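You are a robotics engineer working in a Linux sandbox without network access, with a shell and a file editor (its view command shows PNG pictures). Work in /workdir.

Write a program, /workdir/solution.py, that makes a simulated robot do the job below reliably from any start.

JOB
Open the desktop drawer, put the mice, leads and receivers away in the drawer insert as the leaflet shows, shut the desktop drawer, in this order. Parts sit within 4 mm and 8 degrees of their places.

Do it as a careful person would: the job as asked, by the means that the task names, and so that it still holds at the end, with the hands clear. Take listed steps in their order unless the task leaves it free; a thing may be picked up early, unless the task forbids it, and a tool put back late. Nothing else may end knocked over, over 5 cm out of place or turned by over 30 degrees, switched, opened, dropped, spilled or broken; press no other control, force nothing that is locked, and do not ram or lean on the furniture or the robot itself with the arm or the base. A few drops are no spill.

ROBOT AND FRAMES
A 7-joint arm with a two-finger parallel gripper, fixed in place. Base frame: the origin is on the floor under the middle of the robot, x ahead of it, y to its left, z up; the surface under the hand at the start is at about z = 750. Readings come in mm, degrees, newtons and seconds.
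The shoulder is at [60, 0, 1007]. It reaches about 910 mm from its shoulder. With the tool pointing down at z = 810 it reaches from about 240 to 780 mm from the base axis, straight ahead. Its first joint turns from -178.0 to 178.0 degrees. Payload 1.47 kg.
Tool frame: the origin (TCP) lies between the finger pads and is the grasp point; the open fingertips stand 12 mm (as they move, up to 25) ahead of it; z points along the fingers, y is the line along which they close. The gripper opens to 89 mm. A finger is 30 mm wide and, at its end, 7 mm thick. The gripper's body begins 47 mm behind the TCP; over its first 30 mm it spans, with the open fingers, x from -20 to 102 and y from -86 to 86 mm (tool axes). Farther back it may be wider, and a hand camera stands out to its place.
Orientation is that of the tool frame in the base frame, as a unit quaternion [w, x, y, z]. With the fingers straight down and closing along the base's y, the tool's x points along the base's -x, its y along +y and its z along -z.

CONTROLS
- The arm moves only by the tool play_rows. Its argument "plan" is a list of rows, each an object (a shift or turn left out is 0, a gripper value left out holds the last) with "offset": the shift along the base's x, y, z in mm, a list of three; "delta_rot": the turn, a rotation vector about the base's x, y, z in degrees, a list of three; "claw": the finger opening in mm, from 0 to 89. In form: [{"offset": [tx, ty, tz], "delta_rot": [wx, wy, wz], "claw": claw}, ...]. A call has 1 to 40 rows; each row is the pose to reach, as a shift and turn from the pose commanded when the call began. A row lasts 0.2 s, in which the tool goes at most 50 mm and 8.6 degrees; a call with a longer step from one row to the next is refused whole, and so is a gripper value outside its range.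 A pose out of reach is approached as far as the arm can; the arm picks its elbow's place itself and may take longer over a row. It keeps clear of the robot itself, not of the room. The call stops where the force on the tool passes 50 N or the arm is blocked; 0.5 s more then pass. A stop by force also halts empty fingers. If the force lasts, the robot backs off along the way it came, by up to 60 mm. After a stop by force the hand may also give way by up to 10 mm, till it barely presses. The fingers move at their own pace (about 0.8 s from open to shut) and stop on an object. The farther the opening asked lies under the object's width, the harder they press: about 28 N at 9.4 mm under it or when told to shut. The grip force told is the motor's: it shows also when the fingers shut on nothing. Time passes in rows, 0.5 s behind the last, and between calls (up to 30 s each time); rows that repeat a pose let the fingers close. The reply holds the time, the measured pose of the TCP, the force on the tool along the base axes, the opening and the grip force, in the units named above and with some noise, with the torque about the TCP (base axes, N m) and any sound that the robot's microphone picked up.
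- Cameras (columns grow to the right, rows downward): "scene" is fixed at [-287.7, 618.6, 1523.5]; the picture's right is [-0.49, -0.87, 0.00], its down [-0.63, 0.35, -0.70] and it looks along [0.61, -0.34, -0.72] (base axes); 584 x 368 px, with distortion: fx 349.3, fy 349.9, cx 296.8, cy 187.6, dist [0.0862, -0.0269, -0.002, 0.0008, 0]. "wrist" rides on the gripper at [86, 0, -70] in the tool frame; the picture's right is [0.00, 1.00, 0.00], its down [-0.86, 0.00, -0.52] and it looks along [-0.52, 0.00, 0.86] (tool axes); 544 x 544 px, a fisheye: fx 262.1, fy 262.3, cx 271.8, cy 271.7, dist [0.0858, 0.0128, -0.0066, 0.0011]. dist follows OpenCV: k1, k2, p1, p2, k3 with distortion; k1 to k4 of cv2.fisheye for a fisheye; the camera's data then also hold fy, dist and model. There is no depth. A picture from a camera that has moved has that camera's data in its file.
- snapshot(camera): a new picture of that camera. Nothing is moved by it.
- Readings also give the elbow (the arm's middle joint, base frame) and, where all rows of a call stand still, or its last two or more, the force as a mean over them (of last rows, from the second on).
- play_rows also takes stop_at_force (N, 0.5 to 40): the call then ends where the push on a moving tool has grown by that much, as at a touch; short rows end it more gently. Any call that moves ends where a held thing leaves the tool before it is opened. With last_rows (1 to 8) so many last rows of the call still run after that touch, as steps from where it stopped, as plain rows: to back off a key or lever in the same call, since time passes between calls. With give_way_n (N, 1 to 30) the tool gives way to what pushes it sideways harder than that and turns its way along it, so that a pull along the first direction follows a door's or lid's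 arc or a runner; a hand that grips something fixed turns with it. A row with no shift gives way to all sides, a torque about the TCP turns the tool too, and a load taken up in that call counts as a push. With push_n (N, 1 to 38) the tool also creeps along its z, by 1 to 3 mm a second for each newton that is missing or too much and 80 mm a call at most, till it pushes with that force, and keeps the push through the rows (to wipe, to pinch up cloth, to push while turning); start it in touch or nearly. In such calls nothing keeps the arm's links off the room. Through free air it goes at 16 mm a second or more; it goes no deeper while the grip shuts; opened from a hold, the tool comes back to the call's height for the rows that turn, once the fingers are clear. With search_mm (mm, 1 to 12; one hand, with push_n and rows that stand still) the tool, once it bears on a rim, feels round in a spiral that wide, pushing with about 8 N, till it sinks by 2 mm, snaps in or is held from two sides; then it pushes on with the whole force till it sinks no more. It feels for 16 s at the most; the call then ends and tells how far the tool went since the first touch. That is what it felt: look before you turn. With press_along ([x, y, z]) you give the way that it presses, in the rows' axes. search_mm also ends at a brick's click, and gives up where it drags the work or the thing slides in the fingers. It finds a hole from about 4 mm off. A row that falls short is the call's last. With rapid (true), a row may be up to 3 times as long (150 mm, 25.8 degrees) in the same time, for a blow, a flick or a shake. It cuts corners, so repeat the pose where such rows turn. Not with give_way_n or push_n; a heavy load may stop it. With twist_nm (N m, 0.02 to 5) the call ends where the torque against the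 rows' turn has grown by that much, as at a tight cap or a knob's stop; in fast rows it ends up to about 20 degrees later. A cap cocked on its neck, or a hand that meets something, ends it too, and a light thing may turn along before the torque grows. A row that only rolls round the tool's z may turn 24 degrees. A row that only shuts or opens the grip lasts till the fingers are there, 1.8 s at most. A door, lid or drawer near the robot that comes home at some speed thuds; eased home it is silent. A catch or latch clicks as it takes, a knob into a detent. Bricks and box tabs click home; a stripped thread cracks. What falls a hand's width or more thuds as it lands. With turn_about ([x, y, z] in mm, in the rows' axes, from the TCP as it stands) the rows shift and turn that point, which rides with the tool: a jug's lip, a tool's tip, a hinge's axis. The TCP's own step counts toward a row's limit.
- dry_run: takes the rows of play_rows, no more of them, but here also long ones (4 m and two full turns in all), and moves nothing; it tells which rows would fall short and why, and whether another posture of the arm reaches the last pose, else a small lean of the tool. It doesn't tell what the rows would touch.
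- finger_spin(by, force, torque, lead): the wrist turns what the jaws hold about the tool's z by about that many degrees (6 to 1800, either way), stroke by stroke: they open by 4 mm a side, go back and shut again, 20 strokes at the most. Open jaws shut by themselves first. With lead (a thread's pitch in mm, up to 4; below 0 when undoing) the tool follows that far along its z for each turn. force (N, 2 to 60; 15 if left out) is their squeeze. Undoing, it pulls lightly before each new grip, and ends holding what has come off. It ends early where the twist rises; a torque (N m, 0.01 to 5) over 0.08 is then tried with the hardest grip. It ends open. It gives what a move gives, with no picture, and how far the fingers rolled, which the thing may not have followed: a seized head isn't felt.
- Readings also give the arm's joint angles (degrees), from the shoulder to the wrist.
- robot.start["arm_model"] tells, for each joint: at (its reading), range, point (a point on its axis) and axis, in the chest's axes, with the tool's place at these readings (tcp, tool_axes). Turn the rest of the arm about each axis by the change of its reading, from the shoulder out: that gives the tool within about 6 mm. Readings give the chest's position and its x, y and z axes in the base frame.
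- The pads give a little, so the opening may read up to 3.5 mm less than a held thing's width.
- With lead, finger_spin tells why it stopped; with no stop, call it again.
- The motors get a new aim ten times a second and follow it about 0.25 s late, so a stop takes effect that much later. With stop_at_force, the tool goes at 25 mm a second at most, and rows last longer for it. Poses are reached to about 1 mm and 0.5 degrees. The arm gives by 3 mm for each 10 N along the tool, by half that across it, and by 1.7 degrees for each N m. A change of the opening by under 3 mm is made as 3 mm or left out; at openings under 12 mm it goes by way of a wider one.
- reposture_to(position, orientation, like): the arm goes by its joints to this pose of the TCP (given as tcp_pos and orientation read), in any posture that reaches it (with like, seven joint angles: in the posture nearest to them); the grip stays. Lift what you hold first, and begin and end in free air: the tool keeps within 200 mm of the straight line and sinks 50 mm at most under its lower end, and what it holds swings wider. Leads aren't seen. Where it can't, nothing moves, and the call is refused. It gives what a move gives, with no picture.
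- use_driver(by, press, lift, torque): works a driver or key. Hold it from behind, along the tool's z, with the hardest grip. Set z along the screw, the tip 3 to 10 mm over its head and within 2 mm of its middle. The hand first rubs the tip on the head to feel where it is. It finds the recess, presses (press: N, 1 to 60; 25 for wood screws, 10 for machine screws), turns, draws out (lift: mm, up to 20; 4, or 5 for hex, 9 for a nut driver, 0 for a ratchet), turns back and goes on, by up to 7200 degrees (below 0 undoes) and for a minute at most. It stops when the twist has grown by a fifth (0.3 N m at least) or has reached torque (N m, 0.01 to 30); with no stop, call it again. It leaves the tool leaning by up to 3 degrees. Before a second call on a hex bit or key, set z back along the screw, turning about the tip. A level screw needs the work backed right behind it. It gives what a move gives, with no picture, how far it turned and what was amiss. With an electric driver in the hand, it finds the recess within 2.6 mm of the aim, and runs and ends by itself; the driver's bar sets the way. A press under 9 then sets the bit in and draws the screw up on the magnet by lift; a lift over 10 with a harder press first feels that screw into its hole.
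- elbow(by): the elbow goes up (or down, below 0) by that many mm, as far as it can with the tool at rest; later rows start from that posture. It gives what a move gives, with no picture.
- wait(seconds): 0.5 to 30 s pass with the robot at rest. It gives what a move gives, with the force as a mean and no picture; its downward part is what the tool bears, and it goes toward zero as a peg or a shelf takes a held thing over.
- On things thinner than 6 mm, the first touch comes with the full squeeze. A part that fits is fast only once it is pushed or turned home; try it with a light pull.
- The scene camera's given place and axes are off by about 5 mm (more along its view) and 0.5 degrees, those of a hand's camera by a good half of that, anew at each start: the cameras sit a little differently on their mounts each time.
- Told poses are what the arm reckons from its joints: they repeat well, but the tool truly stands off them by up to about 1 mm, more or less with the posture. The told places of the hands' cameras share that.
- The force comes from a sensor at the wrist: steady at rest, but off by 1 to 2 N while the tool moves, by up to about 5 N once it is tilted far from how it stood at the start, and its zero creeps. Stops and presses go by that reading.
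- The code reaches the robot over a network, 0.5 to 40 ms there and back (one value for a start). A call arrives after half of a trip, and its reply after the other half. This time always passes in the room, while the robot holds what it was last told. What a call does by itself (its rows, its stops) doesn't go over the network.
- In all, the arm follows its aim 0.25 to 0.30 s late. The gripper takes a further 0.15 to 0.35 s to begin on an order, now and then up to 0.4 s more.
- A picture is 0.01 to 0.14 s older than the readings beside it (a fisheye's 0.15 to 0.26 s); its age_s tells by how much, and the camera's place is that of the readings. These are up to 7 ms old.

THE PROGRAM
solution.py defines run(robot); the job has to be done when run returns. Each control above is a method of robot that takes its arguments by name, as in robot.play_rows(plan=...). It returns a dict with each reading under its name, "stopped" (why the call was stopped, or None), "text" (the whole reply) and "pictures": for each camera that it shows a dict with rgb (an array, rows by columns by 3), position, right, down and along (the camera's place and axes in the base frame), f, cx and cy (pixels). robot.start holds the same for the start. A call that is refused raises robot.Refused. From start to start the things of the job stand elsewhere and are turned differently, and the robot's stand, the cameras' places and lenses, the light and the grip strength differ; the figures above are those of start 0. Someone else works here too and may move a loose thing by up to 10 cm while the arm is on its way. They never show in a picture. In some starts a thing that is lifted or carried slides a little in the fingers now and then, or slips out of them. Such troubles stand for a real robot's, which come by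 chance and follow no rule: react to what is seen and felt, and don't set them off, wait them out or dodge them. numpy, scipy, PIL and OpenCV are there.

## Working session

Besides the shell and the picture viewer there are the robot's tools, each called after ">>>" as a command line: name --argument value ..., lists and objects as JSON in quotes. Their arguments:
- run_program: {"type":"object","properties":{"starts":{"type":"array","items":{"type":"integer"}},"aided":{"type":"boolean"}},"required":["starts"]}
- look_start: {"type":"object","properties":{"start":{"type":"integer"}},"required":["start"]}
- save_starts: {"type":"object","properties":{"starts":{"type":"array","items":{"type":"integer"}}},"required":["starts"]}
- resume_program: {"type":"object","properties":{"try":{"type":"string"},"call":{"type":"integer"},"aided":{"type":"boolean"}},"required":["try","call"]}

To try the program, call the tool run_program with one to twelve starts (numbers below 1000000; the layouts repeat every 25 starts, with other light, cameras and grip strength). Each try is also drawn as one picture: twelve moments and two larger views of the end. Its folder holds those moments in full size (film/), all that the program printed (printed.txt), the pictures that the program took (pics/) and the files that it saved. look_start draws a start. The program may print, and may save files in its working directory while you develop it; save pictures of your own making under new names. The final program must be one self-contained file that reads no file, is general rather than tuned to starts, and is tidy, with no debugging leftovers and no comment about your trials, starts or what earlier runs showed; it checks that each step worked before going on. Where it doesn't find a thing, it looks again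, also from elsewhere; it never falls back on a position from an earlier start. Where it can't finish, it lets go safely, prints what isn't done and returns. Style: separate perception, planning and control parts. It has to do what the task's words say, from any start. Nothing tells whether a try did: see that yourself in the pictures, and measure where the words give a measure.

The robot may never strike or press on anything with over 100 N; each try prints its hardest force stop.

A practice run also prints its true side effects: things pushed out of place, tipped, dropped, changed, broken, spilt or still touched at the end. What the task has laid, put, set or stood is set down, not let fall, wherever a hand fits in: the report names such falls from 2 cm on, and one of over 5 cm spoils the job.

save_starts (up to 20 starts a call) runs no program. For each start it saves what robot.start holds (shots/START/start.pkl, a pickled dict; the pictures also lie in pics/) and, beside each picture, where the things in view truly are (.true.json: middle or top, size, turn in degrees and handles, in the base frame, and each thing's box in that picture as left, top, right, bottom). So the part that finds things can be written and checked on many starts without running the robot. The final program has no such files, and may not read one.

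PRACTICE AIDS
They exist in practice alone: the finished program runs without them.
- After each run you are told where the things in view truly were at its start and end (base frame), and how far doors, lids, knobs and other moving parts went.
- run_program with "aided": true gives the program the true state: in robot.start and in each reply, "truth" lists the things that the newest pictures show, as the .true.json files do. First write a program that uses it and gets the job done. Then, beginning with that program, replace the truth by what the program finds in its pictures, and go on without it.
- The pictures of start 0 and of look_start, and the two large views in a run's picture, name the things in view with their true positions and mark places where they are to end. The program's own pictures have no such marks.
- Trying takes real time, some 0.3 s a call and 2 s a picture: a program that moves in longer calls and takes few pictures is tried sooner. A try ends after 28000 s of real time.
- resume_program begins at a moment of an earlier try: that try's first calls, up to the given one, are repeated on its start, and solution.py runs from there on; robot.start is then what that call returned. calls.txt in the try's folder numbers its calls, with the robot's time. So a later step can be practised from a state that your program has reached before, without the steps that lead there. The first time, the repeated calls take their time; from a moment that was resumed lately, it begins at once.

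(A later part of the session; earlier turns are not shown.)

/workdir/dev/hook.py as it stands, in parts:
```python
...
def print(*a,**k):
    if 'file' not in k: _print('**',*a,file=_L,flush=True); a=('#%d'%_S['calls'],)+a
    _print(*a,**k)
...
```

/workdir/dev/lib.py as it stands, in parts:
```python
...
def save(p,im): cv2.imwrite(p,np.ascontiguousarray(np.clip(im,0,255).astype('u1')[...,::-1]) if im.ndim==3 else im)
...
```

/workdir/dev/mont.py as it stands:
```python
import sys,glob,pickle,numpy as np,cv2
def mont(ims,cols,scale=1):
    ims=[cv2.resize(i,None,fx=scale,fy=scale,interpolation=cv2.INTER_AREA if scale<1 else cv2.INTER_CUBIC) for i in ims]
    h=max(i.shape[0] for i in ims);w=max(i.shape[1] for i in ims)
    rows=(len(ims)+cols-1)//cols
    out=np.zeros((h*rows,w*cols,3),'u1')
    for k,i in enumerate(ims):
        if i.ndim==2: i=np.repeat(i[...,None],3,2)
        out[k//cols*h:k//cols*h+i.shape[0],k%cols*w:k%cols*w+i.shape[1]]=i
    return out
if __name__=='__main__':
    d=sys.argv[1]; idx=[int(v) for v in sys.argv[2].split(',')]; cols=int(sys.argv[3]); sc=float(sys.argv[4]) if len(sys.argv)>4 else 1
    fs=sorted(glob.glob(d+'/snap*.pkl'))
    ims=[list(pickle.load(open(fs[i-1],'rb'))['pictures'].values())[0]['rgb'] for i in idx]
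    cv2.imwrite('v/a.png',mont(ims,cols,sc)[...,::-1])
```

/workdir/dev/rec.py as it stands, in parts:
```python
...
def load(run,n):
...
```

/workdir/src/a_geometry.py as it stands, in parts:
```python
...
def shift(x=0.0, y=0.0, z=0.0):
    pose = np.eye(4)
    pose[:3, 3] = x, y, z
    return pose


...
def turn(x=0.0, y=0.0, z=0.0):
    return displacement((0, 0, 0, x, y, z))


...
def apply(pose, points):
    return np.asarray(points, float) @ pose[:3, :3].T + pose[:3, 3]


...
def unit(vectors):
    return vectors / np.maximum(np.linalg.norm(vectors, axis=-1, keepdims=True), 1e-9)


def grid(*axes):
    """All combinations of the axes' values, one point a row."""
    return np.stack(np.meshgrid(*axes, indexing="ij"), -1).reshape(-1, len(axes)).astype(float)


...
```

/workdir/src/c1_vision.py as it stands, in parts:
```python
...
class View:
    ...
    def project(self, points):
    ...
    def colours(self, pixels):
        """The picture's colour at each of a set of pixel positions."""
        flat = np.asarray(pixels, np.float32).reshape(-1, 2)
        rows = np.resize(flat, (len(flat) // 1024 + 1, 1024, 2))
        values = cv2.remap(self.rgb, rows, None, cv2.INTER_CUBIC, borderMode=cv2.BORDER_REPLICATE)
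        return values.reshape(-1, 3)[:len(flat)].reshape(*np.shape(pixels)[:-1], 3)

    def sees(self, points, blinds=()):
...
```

>>> run_program --starts '[104,105,106,108,109,110,111,112,113,114,115,116]' --aided true

```text
start 104: the program ran to its end; ended at 594 s after 303 calls; force stops 0; side effects: none; picture: runs/030_start104/film.png
truly, at the start (base frame, mm): desktop drawer middle [638.0, 454.0, 780.0], slid to 0.0 (shut 0.0, open 165.0); white travel mouse middle [434.0, 354.0, 766.0], turned -32.0 degrees; white travel mouse middle [298.0, 521.0, 766.0], turned -161.0 degrees; black travel mouse middle [668.0, 228.0, 766.0], turned 6.0 degrees; black travel mouse middle [615.0, 84.0, 766.0], turned 65.0 degrees; tied lead middle [484.0, 240.0, 758.0], turned -80.0 degrees; white receiver middle [225.0, 418.0, 775.0], turned -57.0 degrees; tied lead middle [417.0, 146.0, 758.0], turned 63.0 degrees; white receiver middle [249.0, 381.0, 775.0], turned -57.0 degrees; receiver stand middle [237.0, 399.0, 760.0], turned -57.0 degrees
truly, at the end (base frame, mm): desktop drawer middle [638.0, 454.0, 780.0], slid to -0.0 (shut 0.0, open 165.0); leaflet middle [684.0, 500.0, 971.0], turned -45.0 degrees; receiver stand middle [238.0, 399.0, 760.0], turned -57.0 degrees
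truly, parts that move: desktop drawer slides from 0 (shut) to 165 (open) mm: 0 at the start, 0 to 165 on the way, -0 at the end
#248 Looking again, as the thing slipped out of the fingers.
#303 Everything is put away and the drawer is shut.
calls 303 pics 55 cpu 59 wall 690

start 105: the program ran to its end; ended at 724 s after 371 calls; force stops 0; side effects: none; picture: runs/030_start105/film.png
truly, at the start (base frame, mm): desktop drawer middle [673.0, -30.0, 780.0], slid to 0.0 (shut 0.0, open 165.0); white travel mouse middle [489.0, 123.0, 766.0], turned 10.0 degrees; white travel mouse middle [589.0, 426.0, 766.0], turned 124.0 degrees; black travel mouse middle [471.0, -337.0, 766.0], turned 34.0 degrees; black travel mouse middle [471.0, -171.0, 766.0], turned -70.0 degrees; tied lead middle [336.0, -19.0, 758.0], turned 159.0 degrees; white receiver middle [302.0, 195.0, 775.0], turned -96.0 degrees; tied lead middle [347.0, -439.0, 758.0], turned 164.0 degrees; white receiver middle [297.0, 151.0, 775.0], turned -96.0 degrees; receiver stand middle [300.0, 173.0, 760.0], turned -96.0 degrees; leaflet middle [734.0, -30.0, 971.0], turned -90.0 degrees
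truly, at the end (base frame, mm): desktop drawer middle [673.0, -30.0, 780.0], slid to -0.0 (shut 0.0, open 165.0); leaflet middle [734.0, -30.0, 971.0], turned -90.0 degrees; receiver stand middle [300.0, 173.0, 760.0], turned -96.0 degrees
truly, parts that move: desktop drawer slides from 0 (shut) to 165 (open) mm: 0 at the start, 0 to 165 on the way, -0 at the end
#144 Looking again, as the thing slipped out of the fingers.
#192 Looking again, as the thing slipped out of the fingers.
#239 Looking again, as the thing slipped out of the fingers.
#371 Everything is put away and the drawer is shut.
calls 371 pics 71 cpu 83 wall 809

start 106: the program ran to its end; ended at 621 s after 307 calls; force stops 0; side effects: none; picture: runs/030_start106/film.png
truly, at the start (base frame, mm): desktop drawer middle [673.0, -80.0, 780.0], slid to 0.0 (shut 0.0, open 165.0); white travel mouse middle [358.0, 392.0, 766.0], turned -37.0 degrees; white travel mouse middle [369.0, 77.0, 766.0], turned 176.0 degrees; black travel mouse middle [329.0, -320.0, 766.0], turned -144.0 degrees; black travel mouse middle [474.0, -182.0, 766.0], turned 8.0 degrees; tied lead middle [558.0, 18.0, 758.0], turned -164.0 degrees; white receiver middle [355.0, 245.0, 775.0], turned -79.0 degrees; tied lead middle [389.0, -132.0, 758.0], turned 29.0 degrees; white receiver middle [364.0, 202.0, 775.0], turned -79.0 degrees
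truly, at the end (base frame, mm): desktop drawer middle [673.0, -80.0, 780.0], slid to -0.0 (shut 0.0, open 165.0); leaflet middle [734.0, -69.0, 971.0], turned -89.0 degrees; receiver stand middle [359.0, 224.0, 760.0], turned -79.0 degrees
truly, parts that move: desktop drawer slides from 0 (shut) to 165 (open) mm: 0 at the start, 0 to 165 on the way, -0 at the end
#185 Looking again, as the lead has moved.
#307 Everything is put away and the drawer is shut.
calls 307 pics 55 cpu 66 wall 723

start 108: the program ran to its end; ended at 457 s after 230 calls; force stops 0; side effects: none; picture: runs/030_start108/film.png
truly, at the start (base frame, mm): desktop drawer middle [673.0, -130.0, 780.0], slid to 0.0 (shut 0.0, open 165.0); white travel mouse middle [530.0, -33.0, 766.0], turned 143.0 degrees; white travel mouse middle [403.0, 217.0, 766.0], turned -114.0 degrees; black travel mouse middle [376.0, -217.0, 766.0], turned -53.0 degrees; black travel mouse middle [606.0, -497.0, 766.0], turned 91.0 degrees; tied lead middle [400.0, -77.0, 758.0], turned -87.0 degrees; white receiver middle [381.0, 96.0, 775.0], turned -108.0 degrees; tied lead middle [415.0, -490.0, 758.0], turned -3.0 degrees; white receiver middle [368.0, 54.0, 775.0], turned -108.0 degrees; receiver stand middle [374.0, 75.0, 760.0], turned -108.0 degrees; leaflet middle [737.0, -100.0, 971.0], turned -89.0 degrees
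truly, at the end (base frame, mm): desktop drawer middle [673.0, -130.0, 780.0], slid to -0.0 (shut 0.0, open 165.0); leaflet middle [737.0, -100.0, 971.0], turned -89.0 degrees; receiver stand middle [374.0, 75.0, 760.0], turned -108.0 degrees
truly, parts that move: desktop drawer slides from 0 (shut) to 165 (open) mm: 0 at the start, 0 to 165 on the way, -0 at the end
#230 Everything is put away and the drawer is shut.
calls 230 pics 44 cpu 48 wall 567

start 109: the program ran to its end; ended at 487 s after 236 calls; force stops 0; side effects: none; picture: runs/030_start109/film.png
truly, at the start (base frame, mm): desktop drawer middle [80.0, 673.0, 780.0], slid to 0.0 (shut 0.0, open 165.0); white travel mouse middle [5.0, 453.0, 766.0], turned -175.0 degrees; white travel mouse middle [-267.0, 490.0, 766.0], turned 117.0 degrees; black travel mouse middle [268.0, 379.0, 766.0], turned -135.0 degrees; black travel mouse middle [461.0, 535.0, 766.0], turned 157.0 degrees; tied lead middle [170.0, 536.0, 758.0], turned -25.0 degrees; white receiver middle [-148.0, 327.0, 775.0], turned 17.0 degrees; tied lead middle [160.0, 384.0, 758.0], turned 34.0 degrees; white receiver middle [-106.0, 340.0, 775.0], turned 17.0 degrees; receiver stand middle [-127.0, 334.0, 760.0], turned 17.0 degrees
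truly, at the end (base frame, mm): desktop drawer middle [80.0, 508.0, 780.0], slid to 164.8 (shut 0.0, open 165.0); white travel mouse middle [38.0, 537.0, 784.0], turned 0.0 degrees; white travel mouse middle [-46.0, 537.0, 784.0], turned 0.0 degrees; black travel mouse middle [122.0, 537.0, 784.0], turned 0.0 degrees; black travel mouse middle [206.0, 537.0, 784.0], turned 0.0 degrees; tied lead middle [-117.0, 558.0, 779.0], turned 1.0 degrees; white receiver middle [-148.0, 327.0, 775.0], turned 17.0 degrees; tied lead middle [277.0, 557.0, 779.0], turned 0.0 degrees; white receiver middle [-7.0, 378.0, 766.0], turned 13.0 degrees; drawer insert middle [80.0, 543.0, 769.0], turned 0.0 degrees; leaflet middle [80.0, 734.0, 971.0], turned 0.0 degrees; receiver stand middle [-127.0, 334.0, 760.0], turned 17.0 degrees
truly, parts that move: desktop drawer slides from 0 (shut) to 165 (open) mm: 0 at the start, 0 to 165 on the way, 164.8 at the end
#169 Looking again, as the thing slipped out of the fingers.
#200 Looking again, as the thing slipped out of the fingers.
#232 Giving up, as the thing slipped out of the fingers.
#236 Not done: putting away a receiver, putting away a receiver, shutting the drawer.
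calls 236 pics 45 cpu 75 wall 572

start 110: the program ran to its end; ended at 537 s after 278 calls; force stops 0; side effects: none; picture: runs/030_start110/film.png
truly, at the start (base frame, mm): desktop drawer middle [673.0, -130.0, 780.0], slid to 0.0 (shut 0.0, open 165.0); white travel mouse middle [430.0, -97.0, 766.0], turned -107.0 degrees; white travel mouse middle [433.0, 369.0, 766.0], turned 19.0 degrees; black travel mouse middle [448.0, -217.0, 766.0], turned -76.0 degrees; black travel mouse middle [337.0, -580.0, 766.0], turned -156.0 degrees; tied lead middle [356.0, -308.0, 758.0], turned -175.0 degrees; white receiver middle [444.0, 208.0, 775.0], turned -76.0 degrees; tied lead middle [434.0, -466.0, 758.0], turned 150.0 degrees; white receiver middle [455.0, 165.0, 775.0], turned -76.0 degrees; receiver stand middle [449.0, 187.0, 760.0], turned -76.0 degrees; leaflet middle [734.0, -123.0, 971.0], turned -91.0 degrees
truly, at the end (base frame, mm): desktop drawer middle [673.0, -130.0, 780.0], slid to -0.0 (shut 0.0, open 165.0); leaflet middle [734.0, -123.0, 971.0], turned -91.0 degrees; receiver stand middle [449.0, 186.0, 760.0], turned -76.0 degrees
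truly, parts that move: desktop drawer slides from 0 (shut) to 165 (open) mm: 0 at the start, 0 to 165 on the way, -0 at the end
#278 Everything is put away and the drawer is shut.
calls 278 pics 53 cpu 50 wall 651

start 111: the program ran to its end; ended at 506 s after 264 calls; force stops 0; side effects: none; picture: runs/030_start111/film.png
truly, at the start (base frame, mm): desktop drawer middle [497.0, 525.0, 780.0], slid to 0.0 (shut 0.0, open 165.0); white travel mouse middle [241.0, 459.0, 766.0], turned 135.0 degrees; white travel mouse middle [62.0, 626.0, 766.0], turned 53.0 degrees; black travel mouse middle [531.0, 216.0, 766.0], turned 135.0 degrees; black travel mouse middle [521.0, 47.0, 766.0], turned -43.0 degrees; tied lead middle [657.0, 98.0, 758.0], turned 34.0 degrees; white receiver middle [70.0, 472.0, 775.0], turned -41.0 degrees; tied lead middle [429.0, 284.0, 758.0], turned -46.0 degrees; white receiver middle [103.0, 443.0, 775.0], turned -41.0 degrees
truly, at the end (base frame, mm): desktop drawer middle [497.0, 525.0, 780.0], slid to -0.0 (shut 0.0, open 165.0); leaflet middle [544.0, 561.0, 971.0], turned -46.0 degrees; receiver stand middle [87.0, 457.0, 760.0], turned -41.0 degrees
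truly, parts that move: desktop drawer slides from 0 (shut) to 165 (open) mm: 0 at the start, 0 to 165 on the way, -0 at the end
#264 Everything is put away and the drawer is shut.
calls 264 pics 48 cpu 44 wall 620

start 112: the program ran to its end; ended at 549 s after 276 calls; force stops 0; side effects: none; picture: runs/030_start112/film.png
truly, at the start (base frame, mm): desktop drawer middle [603.0, 419.0, 780.0], slid to 0.0 (shut 0.0, open 165.0); white travel mouse middle [87.0, 565.0, 766.0], turned 157.0 degrees; white travel mouse middle [307.0, 326.0, 766.0], turned 96.0 degrees; black travel mouse middle [587.0, -27.0, 766.0], turned 110.0 degrees; black travel mouse middle [687.0, 86.0, 766.0], turned 56.0 degrees; tied lead middle [462.0, 232.0, 758.0], turned 46.0 degrees; white receiver middle [197.0, 417.0, 775.0], turned -28.0 degrees; tied lead middle [559.0, 237.0, 758.0], turned -14.0 degrees; white receiver middle [236.0, 397.0, 775.0], turned -28.0 degrees
truly, at the end (base frame, mm): desktop drawer middle [603.0, 419.0, 780.0], slid to -0.0 (shut 0.0, open 165.0); leaflet middle [646.0, 462.0, 971.0], turned -45.0 degrees; receiver stand middle [217.0, 407.0, 760.0], turned -28.0 degrees
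truly, parts that move: desktop drawer slides from 0 (shut) to 165 (open) mm: 0 at the start, 0 to 165 on the way, -0 at the end
#276 Everything is put away and the drawer is shut.
calls 276 pics 50 cpu 48 wall 672

start 113: the program ran to its end; ended at 552 s after 277 calls; force stops 0; side effects: none; picture: runs/030_start113/film.png
truly, at the start (base frame, mm): desktop drawer middle [723.0, -80.0, 780.0], slid to 0.0 (shut 0.0, open 165.0); white travel mouse middle [692.0, 265.0, 766.0], turned -118.0 degrees; white travel mouse middle [529.0, 4.0, 766.0], turned -65.0 degrees; black travel mouse middle [506.0, -331.0, 766.0], turned 119.0 degrees; black travel mouse middle [503.0, -477.0, 766.0], turned 88.0 degrees; tied lead middle [391.0, -222.0, 758.0], turned -52.0 degrees; white receiver middle [418.0, 89.0, 775.0], turned -109.0 degrees; tied lead middle [457.0, -147.0, 758.0], turned -76.0 degrees; white receiver middle [404.0, 48.0, 775.0], turned -109.0 degrees
truly, at the end (base frame, mm): desktop drawer middle [723.0, -80.0, 780.0], slid to -0.0 (shut 0.0, open 165.0); leaflet middle [784.0, -80.0, 971.0], turned -90.0 degrees; receiver stand middle [411.0, 69.0, 760.0], turned -109.0 degrees
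truly, parts that move: desktop drawer slides from 0 (shut) to 165 (open) mm: 0 at the start, 0 to 165 on the way, -0 at the end
#50 Looking again, as the black mouse is no longer where it was.
#277 Everything is put away and the drawer is shut.
calls 277 pics 52 cpu 63 wall 678

start 114: the program ran to its end; ended at 613 s after 304 calls; force stops 0; side effects: none; picture: runs/030_start114/film.png
truly, at the start (base frame, mm): desktop drawer middle [673.0, -80.0, 780.0], slid to 0.0 (shut 0.0, open 165.0); white travel mouse middle [513.0, 287.0, 766.0], turned 158.0 degrees; white travel mouse middle [436.0, 36.0, 766.0], turned 102.0 degrees; black travel mouse middle [515.0, -60.0, 766.0], turned 74.0 degrees; black travel mouse middle [573.0, -419.0, 766.0], turned 122.0 degrees; tied lead middle [360.0, -496.0, 758.0], turned 89.0 degrees; white receiver middle [310.0, 196.0, 775.0], turned -95.0 degrees; tied lead middle [539.0, -314.0, 758.0], turned 72.0 degrees; white receiver middle [307.0, 152.0, 775.0], turned -95.0 degrees; receiver stand middle [309.0, 174.0, 760.0], turned -95.0 degrees; leaflet middle [734.0, -80.0, 971.0], turned -90.0 degrees
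truly, at the end (base frame, mm): desktop drawer middle [508.0, -80.0, 780.0], slid to 164.8 (shut 0.0, open 165.0); white travel mouse middle [538.0, -37.0, 784.0], turned -90.0 degrees; white travel mouse middle [537.0, 47.0, 784.0], turned -90.0 degrees; black travel mouse middle [538.0, -206.0, 784.0], turned -90.0 degrees; black travel mouse middle [538.0, -121.0, 784.0], turned -90.0 degrees; tied lead middle [559.0, -278.0, 779.0], turned -90.0 degrees; white receiver middle [495.0, 119.0, 782.0], turned -90.0 degrees; tied lead middle [559.0, 118.0, 779.0], turned -90.0 degrees; white receiver middle [495.0, -278.0, 782.0], turned -90.0 degrees; drawer insert middle [543.0, -80.0, 769.0], turned -90.0 degrees; leaflet middle [734.0, -80.0, 971.0], turned -90.0 degrees; receiver stand middle [309.0, 174.0, 760.0], turned -95.0 degrees
truly, parts that move: desktop drawer slides from 0 (shut) to 165 (open) mm: 0 at the start, 0 to 165 on the way, 164.8 at the end
#266 Looking again, as not everything sits in its place.
#283 Looking again, as there is no room to grip the receiver.
#301 Giving up, as there is no room to grip the receiver.
#304 Not done: putting away a receiver, shutting the drawer.
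calls 304 pics 63 cpu 93 wall 769

start 115: the program ran to its end; ended at 729 s after 355 calls; force stops 0; side effects: none; picture: runs/030_start115/film.png
truly, at the start (base frame, mm): desktop drawer middle [723.0, -130.0, 780.0], slid to 0.0 (shut 0.0, open 165.0); white travel mouse middle [586.0, 116.0, 766.0], turned 112.0 degrees; white travel mouse middle [545.0, 284.0, 766.0], turned -108.0 degrees; black travel mouse middle [575.0, -222.0, 766.0], turned 66.0 degrees; black travel mouse middle [415.0, -426.0, 766.0], turned 26.0 degrees; tied lead middle [568.0, -29.0, 758.0], turned 172.0 degrees; white receiver middle [389.0, 141.0, 775.0], turned -123.0 degrees; tied lead middle [406.0, -101.0, 758.0], turned 67.0 degrees; white receiver middle [365.0, 104.0, 775.0], turned -123.0 degrees; leaflet middle [784.0, -134.0, 971.0], turned -88.0 degrees; receiver stand middle [377.0, 122.0, 760.0], turned -123.0 degrees
truly, at the end (base frame, mm): desktop drawer middle [723.0, -130.0, 780.0], slid to -0.0 (shut 0.0, open 165.0); leaflet middle [784.0, -134.0, 971.0], turned -88.0 degrees; receiver stand middle [377.0, 122.0, 760.0], turned -123.0 degrees
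truly, parts that move: desktop drawer slides from 0 (shut) to 165 (open) mm: 0 at the start, 0 to 165 on the way, -0 at the end
#28 Looking again, as the thing slipped out of the fingers.
#49 Looking again, as the thing slipped out of the fingers.
#148 Looking again, as the thing slipped out of the fingers.
#255 Looking again, as the thing slipped out of the fingers.
#355 Everything is put away and the drawer is shut.
calls 355 pics 71 cpu 105 wall 827

start 116: the program ran to its end; ended at 553 s after 267 calls; force stops 0; side effects: none; picture: runs/030_start116/film.png
truly, at the start (base frame, mm): desktop drawer middle [497.0, 525.0, 780.0], slid to 0.0 (shut 0.0, open 165.0); white travel mouse middle [184.0, 704.0, 766.0], turned 144.0 degrees; white travel mouse middle [4.0, 711.0, 766.0], turned 141.0 degrees; black travel mouse middle [425.0, 370.0, 766.0], turned -159.0 degrees; black travel mouse middle [617.0, 53.0, 766.0], turned -4.0 degrees; tied lead middle [373.0, 253.0, 758.0], turned 106.0 degrees; white receiver middle [193.0, 429.0, 775.0], turned -55.0 degrees; tied lead middle [645.0, 228.0, 758.0], turned -9.0 degrees; white receiver middle [219.0, 393.0, 775.0], turned -55.0 degrees
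truly, at the end (base frame, mm): desktop drawer middle [497.0, 525.0, 780.0], slid to 0.0 (shut 0.0, open 165.0); receiver stand middle [205.0, 412.0, 760.0], turned -55.0 degrees; leaflet middle [540.0, 568.0, 971.0], turned -45.0 degrees
truly, parts that move: desktop drawer slides from 0 (shut) to 165 (open) mm: 0 at the start, 0 to 165 on the way, 0 at the end
#171 Looking again, as the thing slipped out of the fingers.
#267 Everything is put away and the drawer is shut.
calls 267 pics 51 cpu 63 wall 658
```

```bash
cd /workdir; cat dev/ver.py | head -30; python dev/ver.py 030; for s in 104 105 109 115 116; do echo "--- $s"; grep -n -E "TRANSFER|shut_on|left the tool|Looking|Giving" runs/030_start$s/log.txt | awk '/TRANSFER/{t=$0} /shut_on/{g=$0} /left the tool/{print t; print g; print $0}' | sed -E 's/ F \[.*j \[[^]]*\]//; s/e\[[^]]*\]//' | cut -c1-170; done
```

```text
# ver.py run...: true errors of the parts at the last drawer check (aided runs)
from rec import *
for run in sys.argv[1:]:
  for d in sorted(glob.glob('/workdir/runs/%s*'%run)):
    fs=sorted(glob.glob(d+'/p[0-9]*.pkl')); last=[]
    for f in fs[::-1]:
        r=pickle.load(open(f,'rb'))
        if 'check_drawer' in r['who']: last.append(r)
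        if len(last)==2: break
    T={}
    for r in last:
        for t in r['truth'] or []: T[(t['name'],tuple(np.round(t['centre'],-1)))]=t
    dr=[t for t in T.values() if t['name']=='desktop drawer']
    cab=Cabinet(*last[0]['state']['cab']); out=[]
    ins=[t for t in T.values() if 'insert' in t['name']]
    I=cab.insert
    if ins: I=shift(*ins[0]['centre'][:2],777)@turn(z=bearing(I[:3,0])+(wrap(ins[0]['yaw']-bearing(I[:3,0]))+45)%90-45)
    for p in places_for([WHITE_MOUSE]*2+[BLACK_MOUSE]*2):
        P=I@p.local@shift(z=p.kind.size[2]/2)
        c=[t for t in T.values() if NM.get(t['name']) is p.kind]
        if not c: out.append('none');continue
        t=min(c,key=lambda t:np.linalg.norm(t['centre']-P[:3,3])); e=apply(inverse(P),t['centre']); a=wrap(t['yaw']-bearing(P[:3,0]))
        out.append('%s %.1f z%.1f %.0f°'%(p.kind.name[0],np.hypot(*e[:2]),e[2],a))
    print(os.path.basename(d),'ins' if ins else 'est',' | '.join(out))
030_start104 ins w 0.9 z0.0 0° | w 1.0 z0.0 0° | b 0.3 z0.0 0° | b 0.6 z0.0 0° | l 2.5 z0.0 0° | l 1.6 z0.0 1° | r 1.1 z-0.5 0° | r 0.9 z-0.5 1°
030_start105 ins w 1.2 z0.0 0° | w 1.6 z0.0 0° | b 0.2 z0.0 0° | b 0.2 z0.0 0° | l 2.2 z0.0 -1° | l 2.4 z0.0 0° | r 1.0 z-0.5 0° | r 1.0 z-0.5 0°
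030_start106 ins w 0.2 z0.0 0° | w 2.0 z0.0 0° | b 0.2 z0.0 0° | b 0.2 z0.0 1° | l 0.2 z0.0 -1° | l 1.2 z0.0 -1° | r 0.1 z-0.5 0° | r 0.9 z-0.5 0°
030_start108 ins w 0.2 z0.0 0° | w 1.2 z0.0 0° | b 1.0 z0.0 0° | b 1.6 z0.0 0° | l 1.6 z0.0 0° | l 0.2 z0.0 0° | r 0.1 z-0.5 0° | r 0.1 z-0.5 0°
030_start109 ins w 1.2 z0.0 0° | w 1.2 z0.0 0° | b 1.2 z0.0 0° | b 1.2 z0.0 0° | l 1.6 z0.0 1° | l 2.4 z0.0 0° | r 155.6 z-7.5 17° | r 414.1 z-7.5 17°
030_start110 ins w 1.0 z0.0 0° | w 0.2 z0.0 0° | b 1.0 z0.0 0° | b 0.2 z0.0 0° | l 1.6 z0.0 0° | l 0.2 z0.0 0° | r 0.1 z-0.5 1° | r 0.1 z-0.5 0°
030_start111 ins w 0.6 z0.0 0° | w 1.1 z0.0 0° | b 1.3 z0.0 0° | b 0.6 z0.0 0° | l 1.6 z0.0 1° | l 1.5 z0.0 0° | r 0.2 z-0.5 0° | r 0.2 z-0.5 0°
030_start112 ins w 0.9 z0.0 -0° | w 0.7 z0.0 -0° | b 0.3 z0.0 -0° | b 0.9 z0.0 -0° | l 1.5 z0.0 -0° | l 0.7 z0.0 -0° | r 0.2 z-0.5 -0° | r 0.2 z-0.5 -0°
030_start113 ins w 1.6 z0.0 0° | w 1.0 z0.0 0° | b 1.2 z0.0 0° | b 1.6 z0.0 0° | l 1.6 z0.0 0° | l 1.0 z0.0 1° | r 1.0 z-0.5 0° | r 0.1 z-0.5 0°
030_start114 ins w 1.6 z0.0 0° | w 1.0 z0.0 0° | b 1.0 z0.0 0° | b 0.2 z0.0 0° | l 0.2 z0.0 0° | l 0.2 z0.0 0° | r 1.0 z-0.5 0° | r 0.1 z-0.5 0°
030_start115 ins w 0.2 z0.0 0° | w 1.0 z0.0 0° | b 1.0 z0.0 0° | b 1.2 z0.0 0° | l 1.2 z0.0 0° | l 2.4 z0.0 0° | r 0.1 z-0.5 0° | r 1.1 z-0.5 0°
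030_start116 ins w 1.5 z0.0 1° | w 1.0 z0.0 -0° | b 1.3 z0.0 -0° | b 0.6 z0.0 -0° | l 0.8 z0.0 1° | l 0.6 z0.0 1° | r 0.2 z-0.5 1° | r 0.2 z-0.5 -0°
--- 104
318:== TRANSFER receiver [-222.7 -267.8  168.2] -> [ 198. -119.  180.] place az-90 lean0 cost 3.7
327:#241 t465 shut_on<take<carry_out<carry_out<stow_next<do 3 [249.3 381.4 803.5]  w 16.0 g 28.3  
332:#246 t475 play<travel<move<follow_route<go<put_into 5 [652.5 189.4 842.3]  w 4.2 g 0.1 stopped in row 5: the held thing left the tool; the commanded pose is now the m
--- 105
169:== TRANSFER white mouse [-419.4  -66.     0.1] -> [-42.  -76.8   0. ] place az90 lean10 cost 3.2
179:#139 t288 shut_on<take<carry_out<carry_out<stow_next<do 3 [542.7 390.3 783.6]  w 55.9 g 25.0  
182:#142 t294 play<travel<follow_route<go<put_into<carry_out 18 [536.  129.1 847.9]  w 43.6 g 0.2 stopped in row 13: the held thing left the tool; the commanded pose is n
241:== TRANSFER black mouse [ 361.2 -139.9   -0.5] -> [126.  -76.7  -0. ] place az90 lean10 cost 2.1
252:#188 t381 shut_on<take<carry_out<carry_out<stow_next<do 3 [ 469.9 -390.9  784.5]  w 55.9 g 25.2  
255:#191 t386 play<travel<follow_route<go<put_into<carry_out 15 [ 471.8 -383.6  892.9]  w 43.6 g 0.1 stopped in row 6: the held thing left the tool; the commanded pose is
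313:== TRANSFER black mouse [ 141.6 -228.2   -0.1] -> [ 42.  -76.8   0. ] place az90 lean10 cost 3.6
323:#235 t466 shut_on<take<carry_out<carry_out<stow_next<do 3 [ 381.4 -171.   783.8]  w 55.9 g 24.3  
325:#237 t468 play<travel<move<take<carry_out<carry_out 5 [ 382.1 -170.8  829.7]  w 43.6 g 0.1 stopped in row 5: the held thing left the tool; the commanded pose is now t
--- 109
208:== TRANSFER lead [  80.  -227.8   34.3] -> [198. -54.   0.] place az90 lean10 cost 3.4
219:#161 t332 shut_on<take<carry_out<carry_out<stow_next<do 3 [161.8 380.5 783.7]  w 26.0 g 27.6  
225:#167 t343 play<travel<move<follow_route<go<put_into 5 [277.1 553.4 832.8]  w 14.0 g 0.2 stopped in row 5: the held thing left the tool; the commanded pose is now the 
258:== TRANSFER lead [   2.5 -230.     0.3] -> [-198.   -53.2    0. ] place az90 lean10 cost 4.9
268:#194 t400 shut_on<take<carry_out<carry_out<stow_next<do 3 [ 81.6 377.5 784.5]  w 26.0 g 28.0  
273:#199 t409 play<travel<follow_route<go<put_into<carry_out 16 [-117.6  554.5  893.8]  w 14.4 g 0.0 stopped in row 16: the held thing left the tool; the commanded pose i
306:== TRANSFER receiver [-186.  -271.2 -163. ] -> [ 198.  -117.2  180. ] place az-90 lean0 cost 6.5
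318:#228 t470 shut_on<take<carry_out<carry_out<stow_next<do 3 [-105.8  340.7  803.1]  w 16.0 g 28.2  
321:#231 t475 play<travel<follow_route<go<put_into<carry_out 19 [ 64.5 408.9 892.9]  w 3.6 g 0.0 stopped in row 11: the held thing left the tool; the commanded pose is no
--- 115
21:== TRANSFER white mouse [-245.5  -78.1 -158.4] -> [-140. -230.   -0.] desk az90 lean10 cost 9.3
32:#23 t61 shut_on<take<carry_out<carry_out<make_room<open_drawer 3 [590.4 114.8 783.6]  w 56.8 g 28.5  
35:#26 t65 play<travel<follow_route<go<put_on_desk<carry_out 24 [560.1  95.4 828. ]  w 43.9 g 0.1 stopped in row 5: the held thing left the tool; the commanded pose is no
50:== TRANSFER white mouse [-236.9  -84.8 -150.4] -> [-140. -230.   -0.] desk az90 lean0 cost 2.2
62:#45 t110 shut_on<take<carry_out<carry_out<make_room<open_drawer 3 [578.5 107.3 781.7]  w 56.1 g 28.0  
64:#47 t111 play<travel<move<take<carry_out<carry_out 5 [579.8 107.5 798.6]  w 45.2 g 3.2 stopped in row 1: the held thing left the tool; the commanded pose is now the me
182:== TRANSFER white mouse [-139.8 -230.    -0. ] -> [-126.   -76.4   -0. ] place az90 lean10 cost 2.1
194:#144 t333 shut_on<take<carry_out<carry_out<stow_next<do 3 [429.8  10.3 783.9]  w 56.1 g 28.1  
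196:#146 t336 play<travel<move<take<carry_out<carry_out 5 [429.6   9.8 829. ]  w 43.9 g 0.1 stopped in row 5: the held thing left the tool; the commanded pose is now the 
332:== TRANSFER lead [  61.4 -230.     0.1] -> [198.  -55.4   0. ] place az90 lean10 cost 3.4
343:#245 t514 shut_on<take<carry_out<carry_out<stow_next<do 3 [ 429.9 -190.3  784. ]  w 26.1 g 27.9  
353:#253 t527 play<travel<move<lower<feel_in<put_into 5 [ 603.4 -326.6  818.3]  w 13.5 g 0.0 stopped in row 5: the held thing left the tool; the commanded pose is now the
--- 116
213:== TRANSFER lead [ 105.8 -218.9  151. ] -> [ 100. -230.   -0.] desk az90 lean0 cost 7.4
226:#166 t347 shut_on<take<carry_out<carry_out<make_room<stow_next 3 [373.3 252.4 781.8]  w 26.1 g 26.8  
229:#169 t352 play<travel<follow_route<go<put_on_desk<carry_out 22 [368.9 251.5 826.7]  w 14.0 g 0.0 stopped in row 9: the held thing left the tool; the commanded pose is
```

```bash
cd /workdir; grep -n -B14 -A3 "not everything" runs/030_start114/log.txt | grep -v "^[0-9]*-#[0-9]* t" | cut -c1-170; grep -n -E "feel_in|fit receiver" runs/030_start114/log.txt | cut -c1-150 | tail -22; cat dev/two.py; cat dev/lib.py | head -40
```

```text
352-#263 PIC 52 wrist<views_from<check_drawer<shut_drawer<do<run cpu 55
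355-#266 PIC 53 wrist<views_from<check_drawer<shut_drawer<do<run cpu 55
356-    fit_insert 0.00 seen 0.00 change [ 0.  0.  0.  0.  0. -0.]
357-    fit white mouse 0.89 seen 1.00 change [-0.7 -0.4  0.2] err [ 0.3 -0.2  0.   0.   0.   0.3]
358-    fit white mouse 0.91 seen 1.00 change [-1.2  0.4  0.1] err [-0.1 -0.4  0.   0.   0.   0.2]
359-    fit black mouse 0.53 seen 1.00 change [-0.9  0.1  0.6] err [ 0.1 -0.6  0.   0.   0.   0.6]
360-    fit black mouse 0.56 seen 1.00 change [-0.7  0.1 -0.2] err [-0.7 -0.4  0.   0.   0.  -0.1]
361-    fit lead 0.70 seen 1.00 change [-1.1  0.1  0.3] err [-1.1 -0.7  0.   0.   0.   0.3]
362-    fit lead 0.63 seen 1.00 change [ 0.4 -0.5 -0.4] err [ 0.5 -1.   0.   0.   0.  -0.4]
363-    fit receiver 0.58 seen 1.00 change [ 0.4  0.9 11.1] err [ 1.5 -0.   0.5  0.   0.  11.1]
364-    fit receiver 0.89 seen 1.00 change [-1.2  0.3 -1.4] err [-1.2 -0.4  0.5  0.   0.  -1.3]
365:** Looking again, as not everything sits in its place.
300:    fit receiver stand 0.83 seen 1.00 change [-0.7  0.8  0.5] err [0.8 0.7 0.  0.  0.  0.2]
301:    fit receiver 0.92 seen 1.00 change [ 0.3 -0.4  0.8] err [ 0.3 -0.2  0.5  0.   0.   1. ]
313:#233 t465 play<travel<move<lower<feel_in<put_into 5 [ 495.1 -277.8  829.3] e[ 0.3 -0.2  0.1] w 16.0 g 20.3 F [0.1, 0.7, -0.2] j [ -4  22 -30 116  
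314:#234 t467 play<feel<lower<feel_in<put_into<carry_out 15 [ 495.3 -277.7  819.5] e[ 0.5 -0.1 11.3] w 16.0 g 19.5 F [0.3, 0.8, 0.1] j [ -5  23 -29 11
315:#235 t470 play<travel<move<lower<feel_in<put_into 10 [ 495.  -277.4  825.1] e[-0.3  0.2 -0.1] w 16.0 g 19.9 F [0.0, 0.4, -0.1] j [ -4  22 -30 117 
316:#236 t472 play<feel<lower<feel_in<put_into<carry_out 12 [ 495.2 -277.4  819.7] e[-0.1  0.2 11.5] w 16.0 g 20.3 F [0.3, 0.6, -0.3] j [ -5  23 -29 1
317:#237 t474 play<travel<move<lower<feel_in<put_into 10 [ 493.7 -277.7  825.3] e[-0.5 -0.1  0.1] w 16.0 g 19.5 F [0.3, 0.5, 0.1] j [ -4  22 -30 117  
318:#238 t477 play<feel<lower<feel_in<put_into<carry_out 12 [ 494.5 -278.1  809.6] e[ 0.3 -0.5  1.4] w 16.0 g 19.9 F [0.7, 0.6, 2.8] j [ -5  24 -29 11
319:    feel_in receiver True probes 3 at [-0.3  0.5 -1.6]
323:    fit receiver 0.65 seen 1.00 change [ 0.6  1.  -0.3] err [ 0.2 -0.   0.5  0.   0.  -0.2]
330:    fit receiver stand 0.88 seen 1.00 change [ 0.1  0.2 -0.2] err [0.7 0.5 0.  0.  0.  0. ]
331:    fit receiver 0.93 seen 1.00 change [-0.  -0.4 -0.1] err [ 0.5  0.6  0.5  0.   0.  -0. ]
342:#255 t504 play<travel<move<lower<feel_in<put_into 5 [493.6 117.3 828. ] e[-0.1 -0.6 -0.2] w 16.0 g 20.2 F [0.3, 0.1, 0.1] j [ 17   8  -2 133   0  
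343:#256 t507 play<feel<lower<feel_in<put_into<carry_out 14 [494.2 117.7 810. ] e[ 0.5 -0.2  2.8] w 16.0 g 20.3 F [0.6, 0.4, 0.2] j [ 17  10  -2 134  
344:    feel_in receiver True probes 1 at [ 0.5  0.2 -0.2]
348:    fit receiver 0.77 seen 1.00 change [-0.4  0.8  0.2] err [ 0.6 -0.2  0.5  0.   0.   0.3]
363:    fit receiver 0.58 seen 1.00 change [ 0.4  0.9 11.1] err [ 1.5 -0.   0.5  0.   0.  11.1]
364:    fit receiver 0.89 seen 1.00 change [-1.2  0.3 -1.4] err [-1.2 -0.4  0.5  0.   0.  -1.3]
381:    fit receiver 0.61 seen 1.00 change [0.5 0.6 6.9] err [ 1.5 -0.4  0.5  0.   0.   6.9]
382:    fit receiver 0.87 seen 1.00 change [-1.3  0.1 -2.9] err [-1.2 -0.6  0.5  0.   0.  -2.9]
413:    fit receiver 0.56 seen 1.00 change [0.7 0.3 7. ] err [ 1.8 -0.6  0.5  0.   0.   7. ]
414:    fit receiver 0.85 seen 1.00 change [-0.8  0.3 -4.3] err [-0.7 -0.3  0.5  0.   0.  -4.3]
from rec import *
run=sys.argv[1];rs=[load(run,int(n)) for n in sys.argv[2:]]
save('/tmp/o.png',np.hstack([big(r['view'],1.4,.7)[30:470] for r in rs]))
C=inverse(rs[0]['world'].cabinet.pose);seen=set()
for r in rs:
  for t in r['truth']:
    k=tuple(np.round(t['centre']))
    if t['name'] in NM and k not in seen: seen.add(k);print(t['name'],apply(C,t['centre']).round(),t.get('size'),round(wrap(t['yaw']-bearing(inverse(C)[:3,0]))),{a:b for a,b in t.items() if a not in('name','centre','size','yaw','box')})
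import glob,pickle,sys,os,time,json
_order=sorted(f for f in glob.glob('/workdir/src/*.py'))
for _f in _order: exec(compile(open(_f).read(),_f,'exec'),globals())
np.set_printoptions(suppress=True,linewidth=200,precision=2)
from mont import mont
def save(p,im): cv2.imwrite(p,np.ascontiguousarray(np.clip(im,0,255).astype('u1')[...,::-1]) if im.ndim==3 else im)
def snaps(d): return [pickle.load(open(f,'rb')) for f in sorted(glob.glob(d+'/snap*.pkl'))]
def rpose(r):
    T=shift(*r['tcp_pos']);q=r['orientation'];T[:3,:3]=Rotation.from_quat([*q[1:],q[0]]).as_matrix();return T
def vec(T): return np.r_[T[:3,3],Rotation.from_matrix(T[:3,:3]).as_rotvec(degrees=True)]
def dots(im,uv,s,col=(255,0,0),r=0,o=(0,0)):
    for x,y in (uv-o+.5)*s-.5:
        if 0<=x<im.shape[1]-1 and 0<=y<im.shape[0]-1: cv2.circle(im,(int(round(x)),int(round(y))),r,col,-1)
def big(view,s,gamma=1): return cv2.resize((255*(np.clip(view.rgb,0,255)/255)**gamma).astype('u1'),None,fx=s,fy=s,interpolation=cv2.INTER_CUBIC)
def crop(view,shape,pose,size=300,pad=12,gamma=.7,extra=None):
    P=apply(pose,shape.edges(apply(inverse(pose),view.eye)).points);uv=view.project(P)
    c=(uv.min(0)+uv.max(0))/2;h=np.ptp(uv,axis=0).max()/2+pad;s=size/2/h
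    g=(np.stack(np.meshgrid(np.arange(size),np.arange(size)),-1)+.5)/s-.5+c-h
    im=(255*(np.clip(view.colours(g),0,255)/255)**gamma).astype('u1').copy()
    dots(im,uv[view.sees(P)],s,r=1,o=c-h)
    if extra is not None: dots(im,view.project(extra),s,(0,255,0),1,c-h)
    return im
```

```bash
cd /workdir/dev; python two.py 024_start100 19 20 | cut -c1-200; cp /tmp/o.png /tmp/a.png; python two.py 029_start7 32 33 | cut -c1-200;  cp /tmp/o.png /tmp/b.png; python two.py 025_start100 25 26 | cut -c1-200; python -c "
import cv2,numpy as np
cv2.imwrite('/tmp/o.png',np.vstack([cv2.imread(f)[60:400] for f in ('/tmp/a.png','/tmp/b.png','/tmp/o.png')]))"; cat scatter.py
```

```text
white travel mouse [-127.  -64.   34.] [56.0, 100.0, 32.0] -159 {'tilt': 179, 'foot_top_z': [768.0, 800.0]}
white travel mouse [ 20. -37.  41.] [56.0, 100.0, 32.0] -59 {'tilt': 168, 'foot_top_z': [766.0, 817.0]}
black travel mouse [ 61. -90.  52.] [56.0, 100.0, 32.0] -30 {'tilt': 94, 'foot_top_z': [757.0, 847.0]}
black travel mouse [124. -79.  34.] [56.0, 100.0, 32.0] -4 {'tilt': 0, 'foot_top_z': [768.0, 800.0]}
tied lead [175. -93.  35.] [26.0, 82.0, 17.0] -165 {'tilt': 180, 'foot_top_z': [777.0, 794.0]}
white receiver [-240. -302.   25.] [16.0, 8.0, 33.0] 8 {'tilt': 0, 'foot_top_z': [759.0, 792.0]}
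tied lead [   1. -130.   67.] [26.0, 82.0, 17.0] -6 {'tilt': 63, 'foot_top_z': [775.0, 859.0]}
white receiver [-196. -296.   25.] [16.0, 8.0, 33.0] 8 {'tilt': 0, 'foot_top_z': [759.0, 792.0]}
receiver stand [-219. -299.   10.] [90.0, 40.0, 20.0] 8 {'tilt': 0, 'foot_top_z': [750.0, 770.0]}
white travel mouse [-111. -239.   16.] [56.0, 100.0, 32.0] 73 {'tilt': 176, 'foot_top_z': [748.0, 784.0]}
white travel mouse [-127.  -77.   34.] [56.0, 100.0, 32.0] 0 {'tilt': 0, 'foot_top_z': [768.0, 800.0]}
black travel mouse [ 460. -248.   16.] [56.0, 100.0, 32.0] -87 {'tilt': 0, 'foot_top_z': [750.0, 782.0]}
black travel mouse [ 41. -77.  34.] [56.0, 100.0, 32.0] 0 {'tilt': 0, 'foot_top_z': [768.0, 800.0]}
tied lead [ 213. -225.    8.] [26.0, 82.0, 17.0] 108 {'tilt': 180, 'foot_top_z': [750.0, 767.0]}
white receiver [ 191. -127.   43.] [16.0, 8.0, 33.0] -11 {'tilt': 0, 'foot_top_z': [777.0, 810.0]}
tied lead [-134. -126.   79.] [26.0, 82.0, 17.0] 2 {'tilt': 40, 'foot_top_z': [796.0, 862.0]}
white receiver [-179. -120.   31.] [16.0, 8.0, 33.0] 7 {'tilt': 90, 'foot_top_z': [777.0, 785.0]}
receiver stand [-122. -310.   10.] [90.0, 40.0, 20.0] 7 {'tilt': 0, 'foot_top_z': [750.0, 770.0]}
white travel mouse [-128.  -77.   34.] [56.0, 100.0, 32.0] 0 {'tilt': 0, 'foot_top_z': [768.0, 800.0]}
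white travel mouse [ 126. -248.   16.] [56.0, 100.0, 32.0] -143 {'tilt': 177, 'foot_top_z': [748.0, 783.0]}
black travel mouse [  57. -116.   50.] [56.0, 100.0, 32.0] 74 {'tilt': 18, 'foot_top_z': [767.0, 833.0]}
black travel mouse [125. -78.  34.] [56.0, 100.0, 32.0] 0 {'tilt': 0, 'foot_top_z': [768.0, 800.0]}
tied lead [  25. -225.   13.] [26.0, 82.0, 17.0] -56 {'tilt': 90, 'foot_top_z': [750.0, 776.0]}
white receiver [ 187. -186.    8.] [16.0, 8.0, 33.0] -7 {'tilt': 90, 'foot_top_z': [750.0, 766.0]}
tied lead [-54. -99.  32.] [26.0, 82.0, 17.0] 74 {'tilt': 171, 'foot_top_z': [767.0, 797.0]}
white receiver [-201. -112.   31.] [16.0, 8.0, 33.0] 5 {'tilt': 90, 'foot_top_z': [777.0, 785.0]}
receiver stand [-219. -299.   10.] [90.0, 40.0, 20.0] 8 {'tilt': 0, 'foot_top_z': [750.0, 770.0]}

_YS=YLIST
_pi=Handler.put_into
def _scatter(self,world,transfer,hold):
    arm=self.arm;kind=transfer.thing.kind;y=_YS.pop(0)
    if y=='ok': return _pi(self,world,transfer,hold)
    goal=raised(transfer.goal@hold,transfer.place.depth+HOVER);C=inverse(world.cabinet.pose)
    legs=Room(world).route(arm.aim,goal,arm.roll,arm.opening,transfer.grip.load(kind))
    if y is None: arm.travel(legs); arm.move(nudged(goal,np.array([3.,3,0]),(0,0,0))); arm.open_to(kind.size[0]+20)
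    else:
        arm.travel(legs[:1]);rows=legs[1].rows(40)
        d=[Room(world).cabinet.front_box().distance(p[:3,3]*(1,1,0)+(0,0,800))*np.sign(apply(C,p[:3,3])[1]+156) for p in rows]
        k=next((i for i,v in enumerate(d) if v>=y),len(rows)-1); rows=rows[:k+1]+[rows[k]]*2
        mv=[difference(arm.aim,p) for p in rows]
        plan=[{"offset":w.tolist(),"delta_rot":s.tolist()} for w,s in mv]
        for p in plan[max(k-1,0):]: p['claw']=float(kind.size[0]+20)
        arm.call('play_rows',rows[-1],plan=plan)
    print('drop',kind.name,apply(C,arm.pose[:3,3]).round())
    arm.move(raised(arm.aim,40))
Handler.put_into=_scatter
_is=Lookout.is_seated
Lookout.is_seated=staticmethod(lambda w,p,v:len(v)==1 or p.filled)
def _do(self):
    W=self.world
    for _ in range(12):
        if not _YS: break
        kind=next(k for k in STOWING_ORDER if W.empty_places(k))
        try: self.next_step()()
        except Trouble as t:
            print(t);self.handler.free_hand(W);f=[p.filled for p in W.places];self.survey()
            for p,x in zip(W.places,f): p.filled=x
            W.loose=[t for t in W.loose if t.on_desk or t.kind is RECEIVER]
    self.lookout.views_from(W,DRAWER_VANTAGES);self.lookout.views_from(W,DESK_VANTAGES[0]);self.lookout.views_from(W,DESK_VANTAGES[1])
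Job.do=_do
Job.withdraw=lambda s:None
```

View /tmp/o.png

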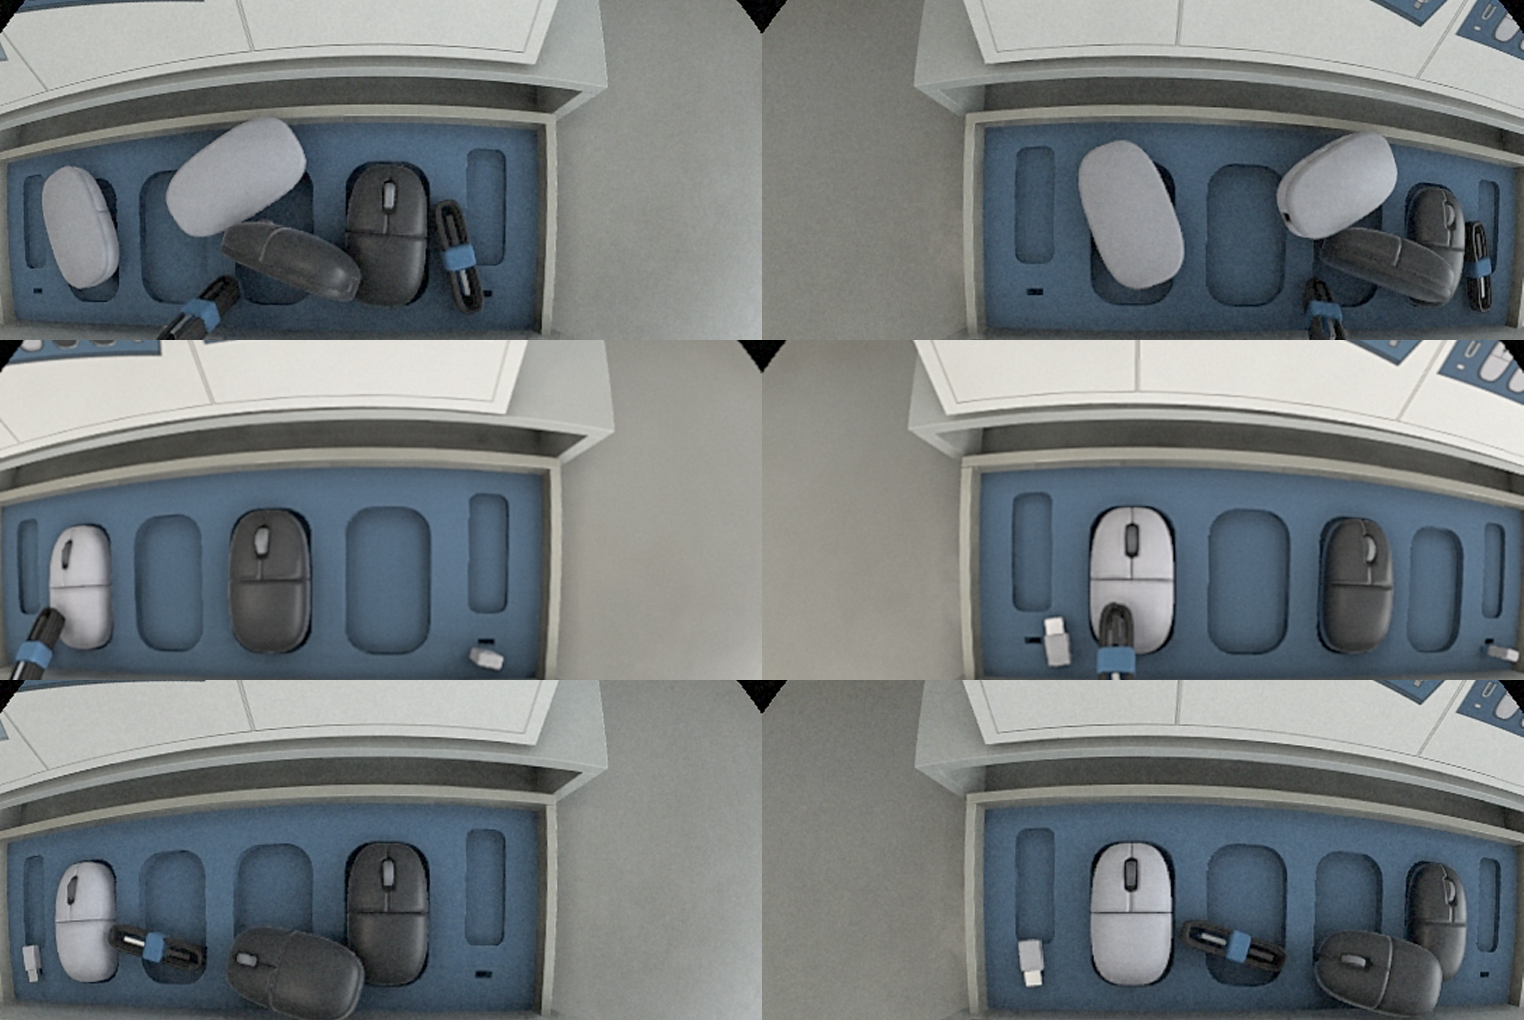

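```bash
cd /workdir/dev; cat > t16.py <<'EOF'
from rec import *
rows={0:[],180:[],90:[]}
for run,ns in (('024_start100',range(19,24)),('025_start100',range(25,34)),('029_start7',range(32,41)),('021_start100',range(14,32))):
  for n in ns:
    r=load(run,n);v=r['view']
    for t in r['truth'] or []:
        if t['name']!='tied lead':continue
        k=min(rows,key=lambda a:abs(a-t['tilt']))
        if abs(k-t['tilt'])>10 or not v.sees(np.array([t['centre']]))[0]: continue
        T=shift(*t['centre'])@turn(z=t['yaw'])
        g=grid(np.arange(-25,25,.25),np.arange(-48,48,.25),[4]); im=v.colours(v.project(apply(T,g))).reshape(200,384,3).transpose(1,0,2)[::-1]
        rows[k].append((np.linalg.norm(v.eye-T[:3,3])/unit(v.eye-T[:3,3])[2]**2,(255*(np.clip(im,0,255)/255)**.55)))
ims=[i for k,c in((0,3),(180,4),(90,1)) for d,i in sorted(rows[k],key=lambda e:e[0])[:c]]
print({k:sorted(round(d) for d,i in v)[:5] for k,v in rows.items()})
save('/tmp/o.png',np.hstack(ims))
EOF
python t16.py
```

```text
{0: [206, 269, 278, 284, 299], 180: [273, 285, 336, 366, 371], 90: [399, 411, 452, 475, 856]}
```

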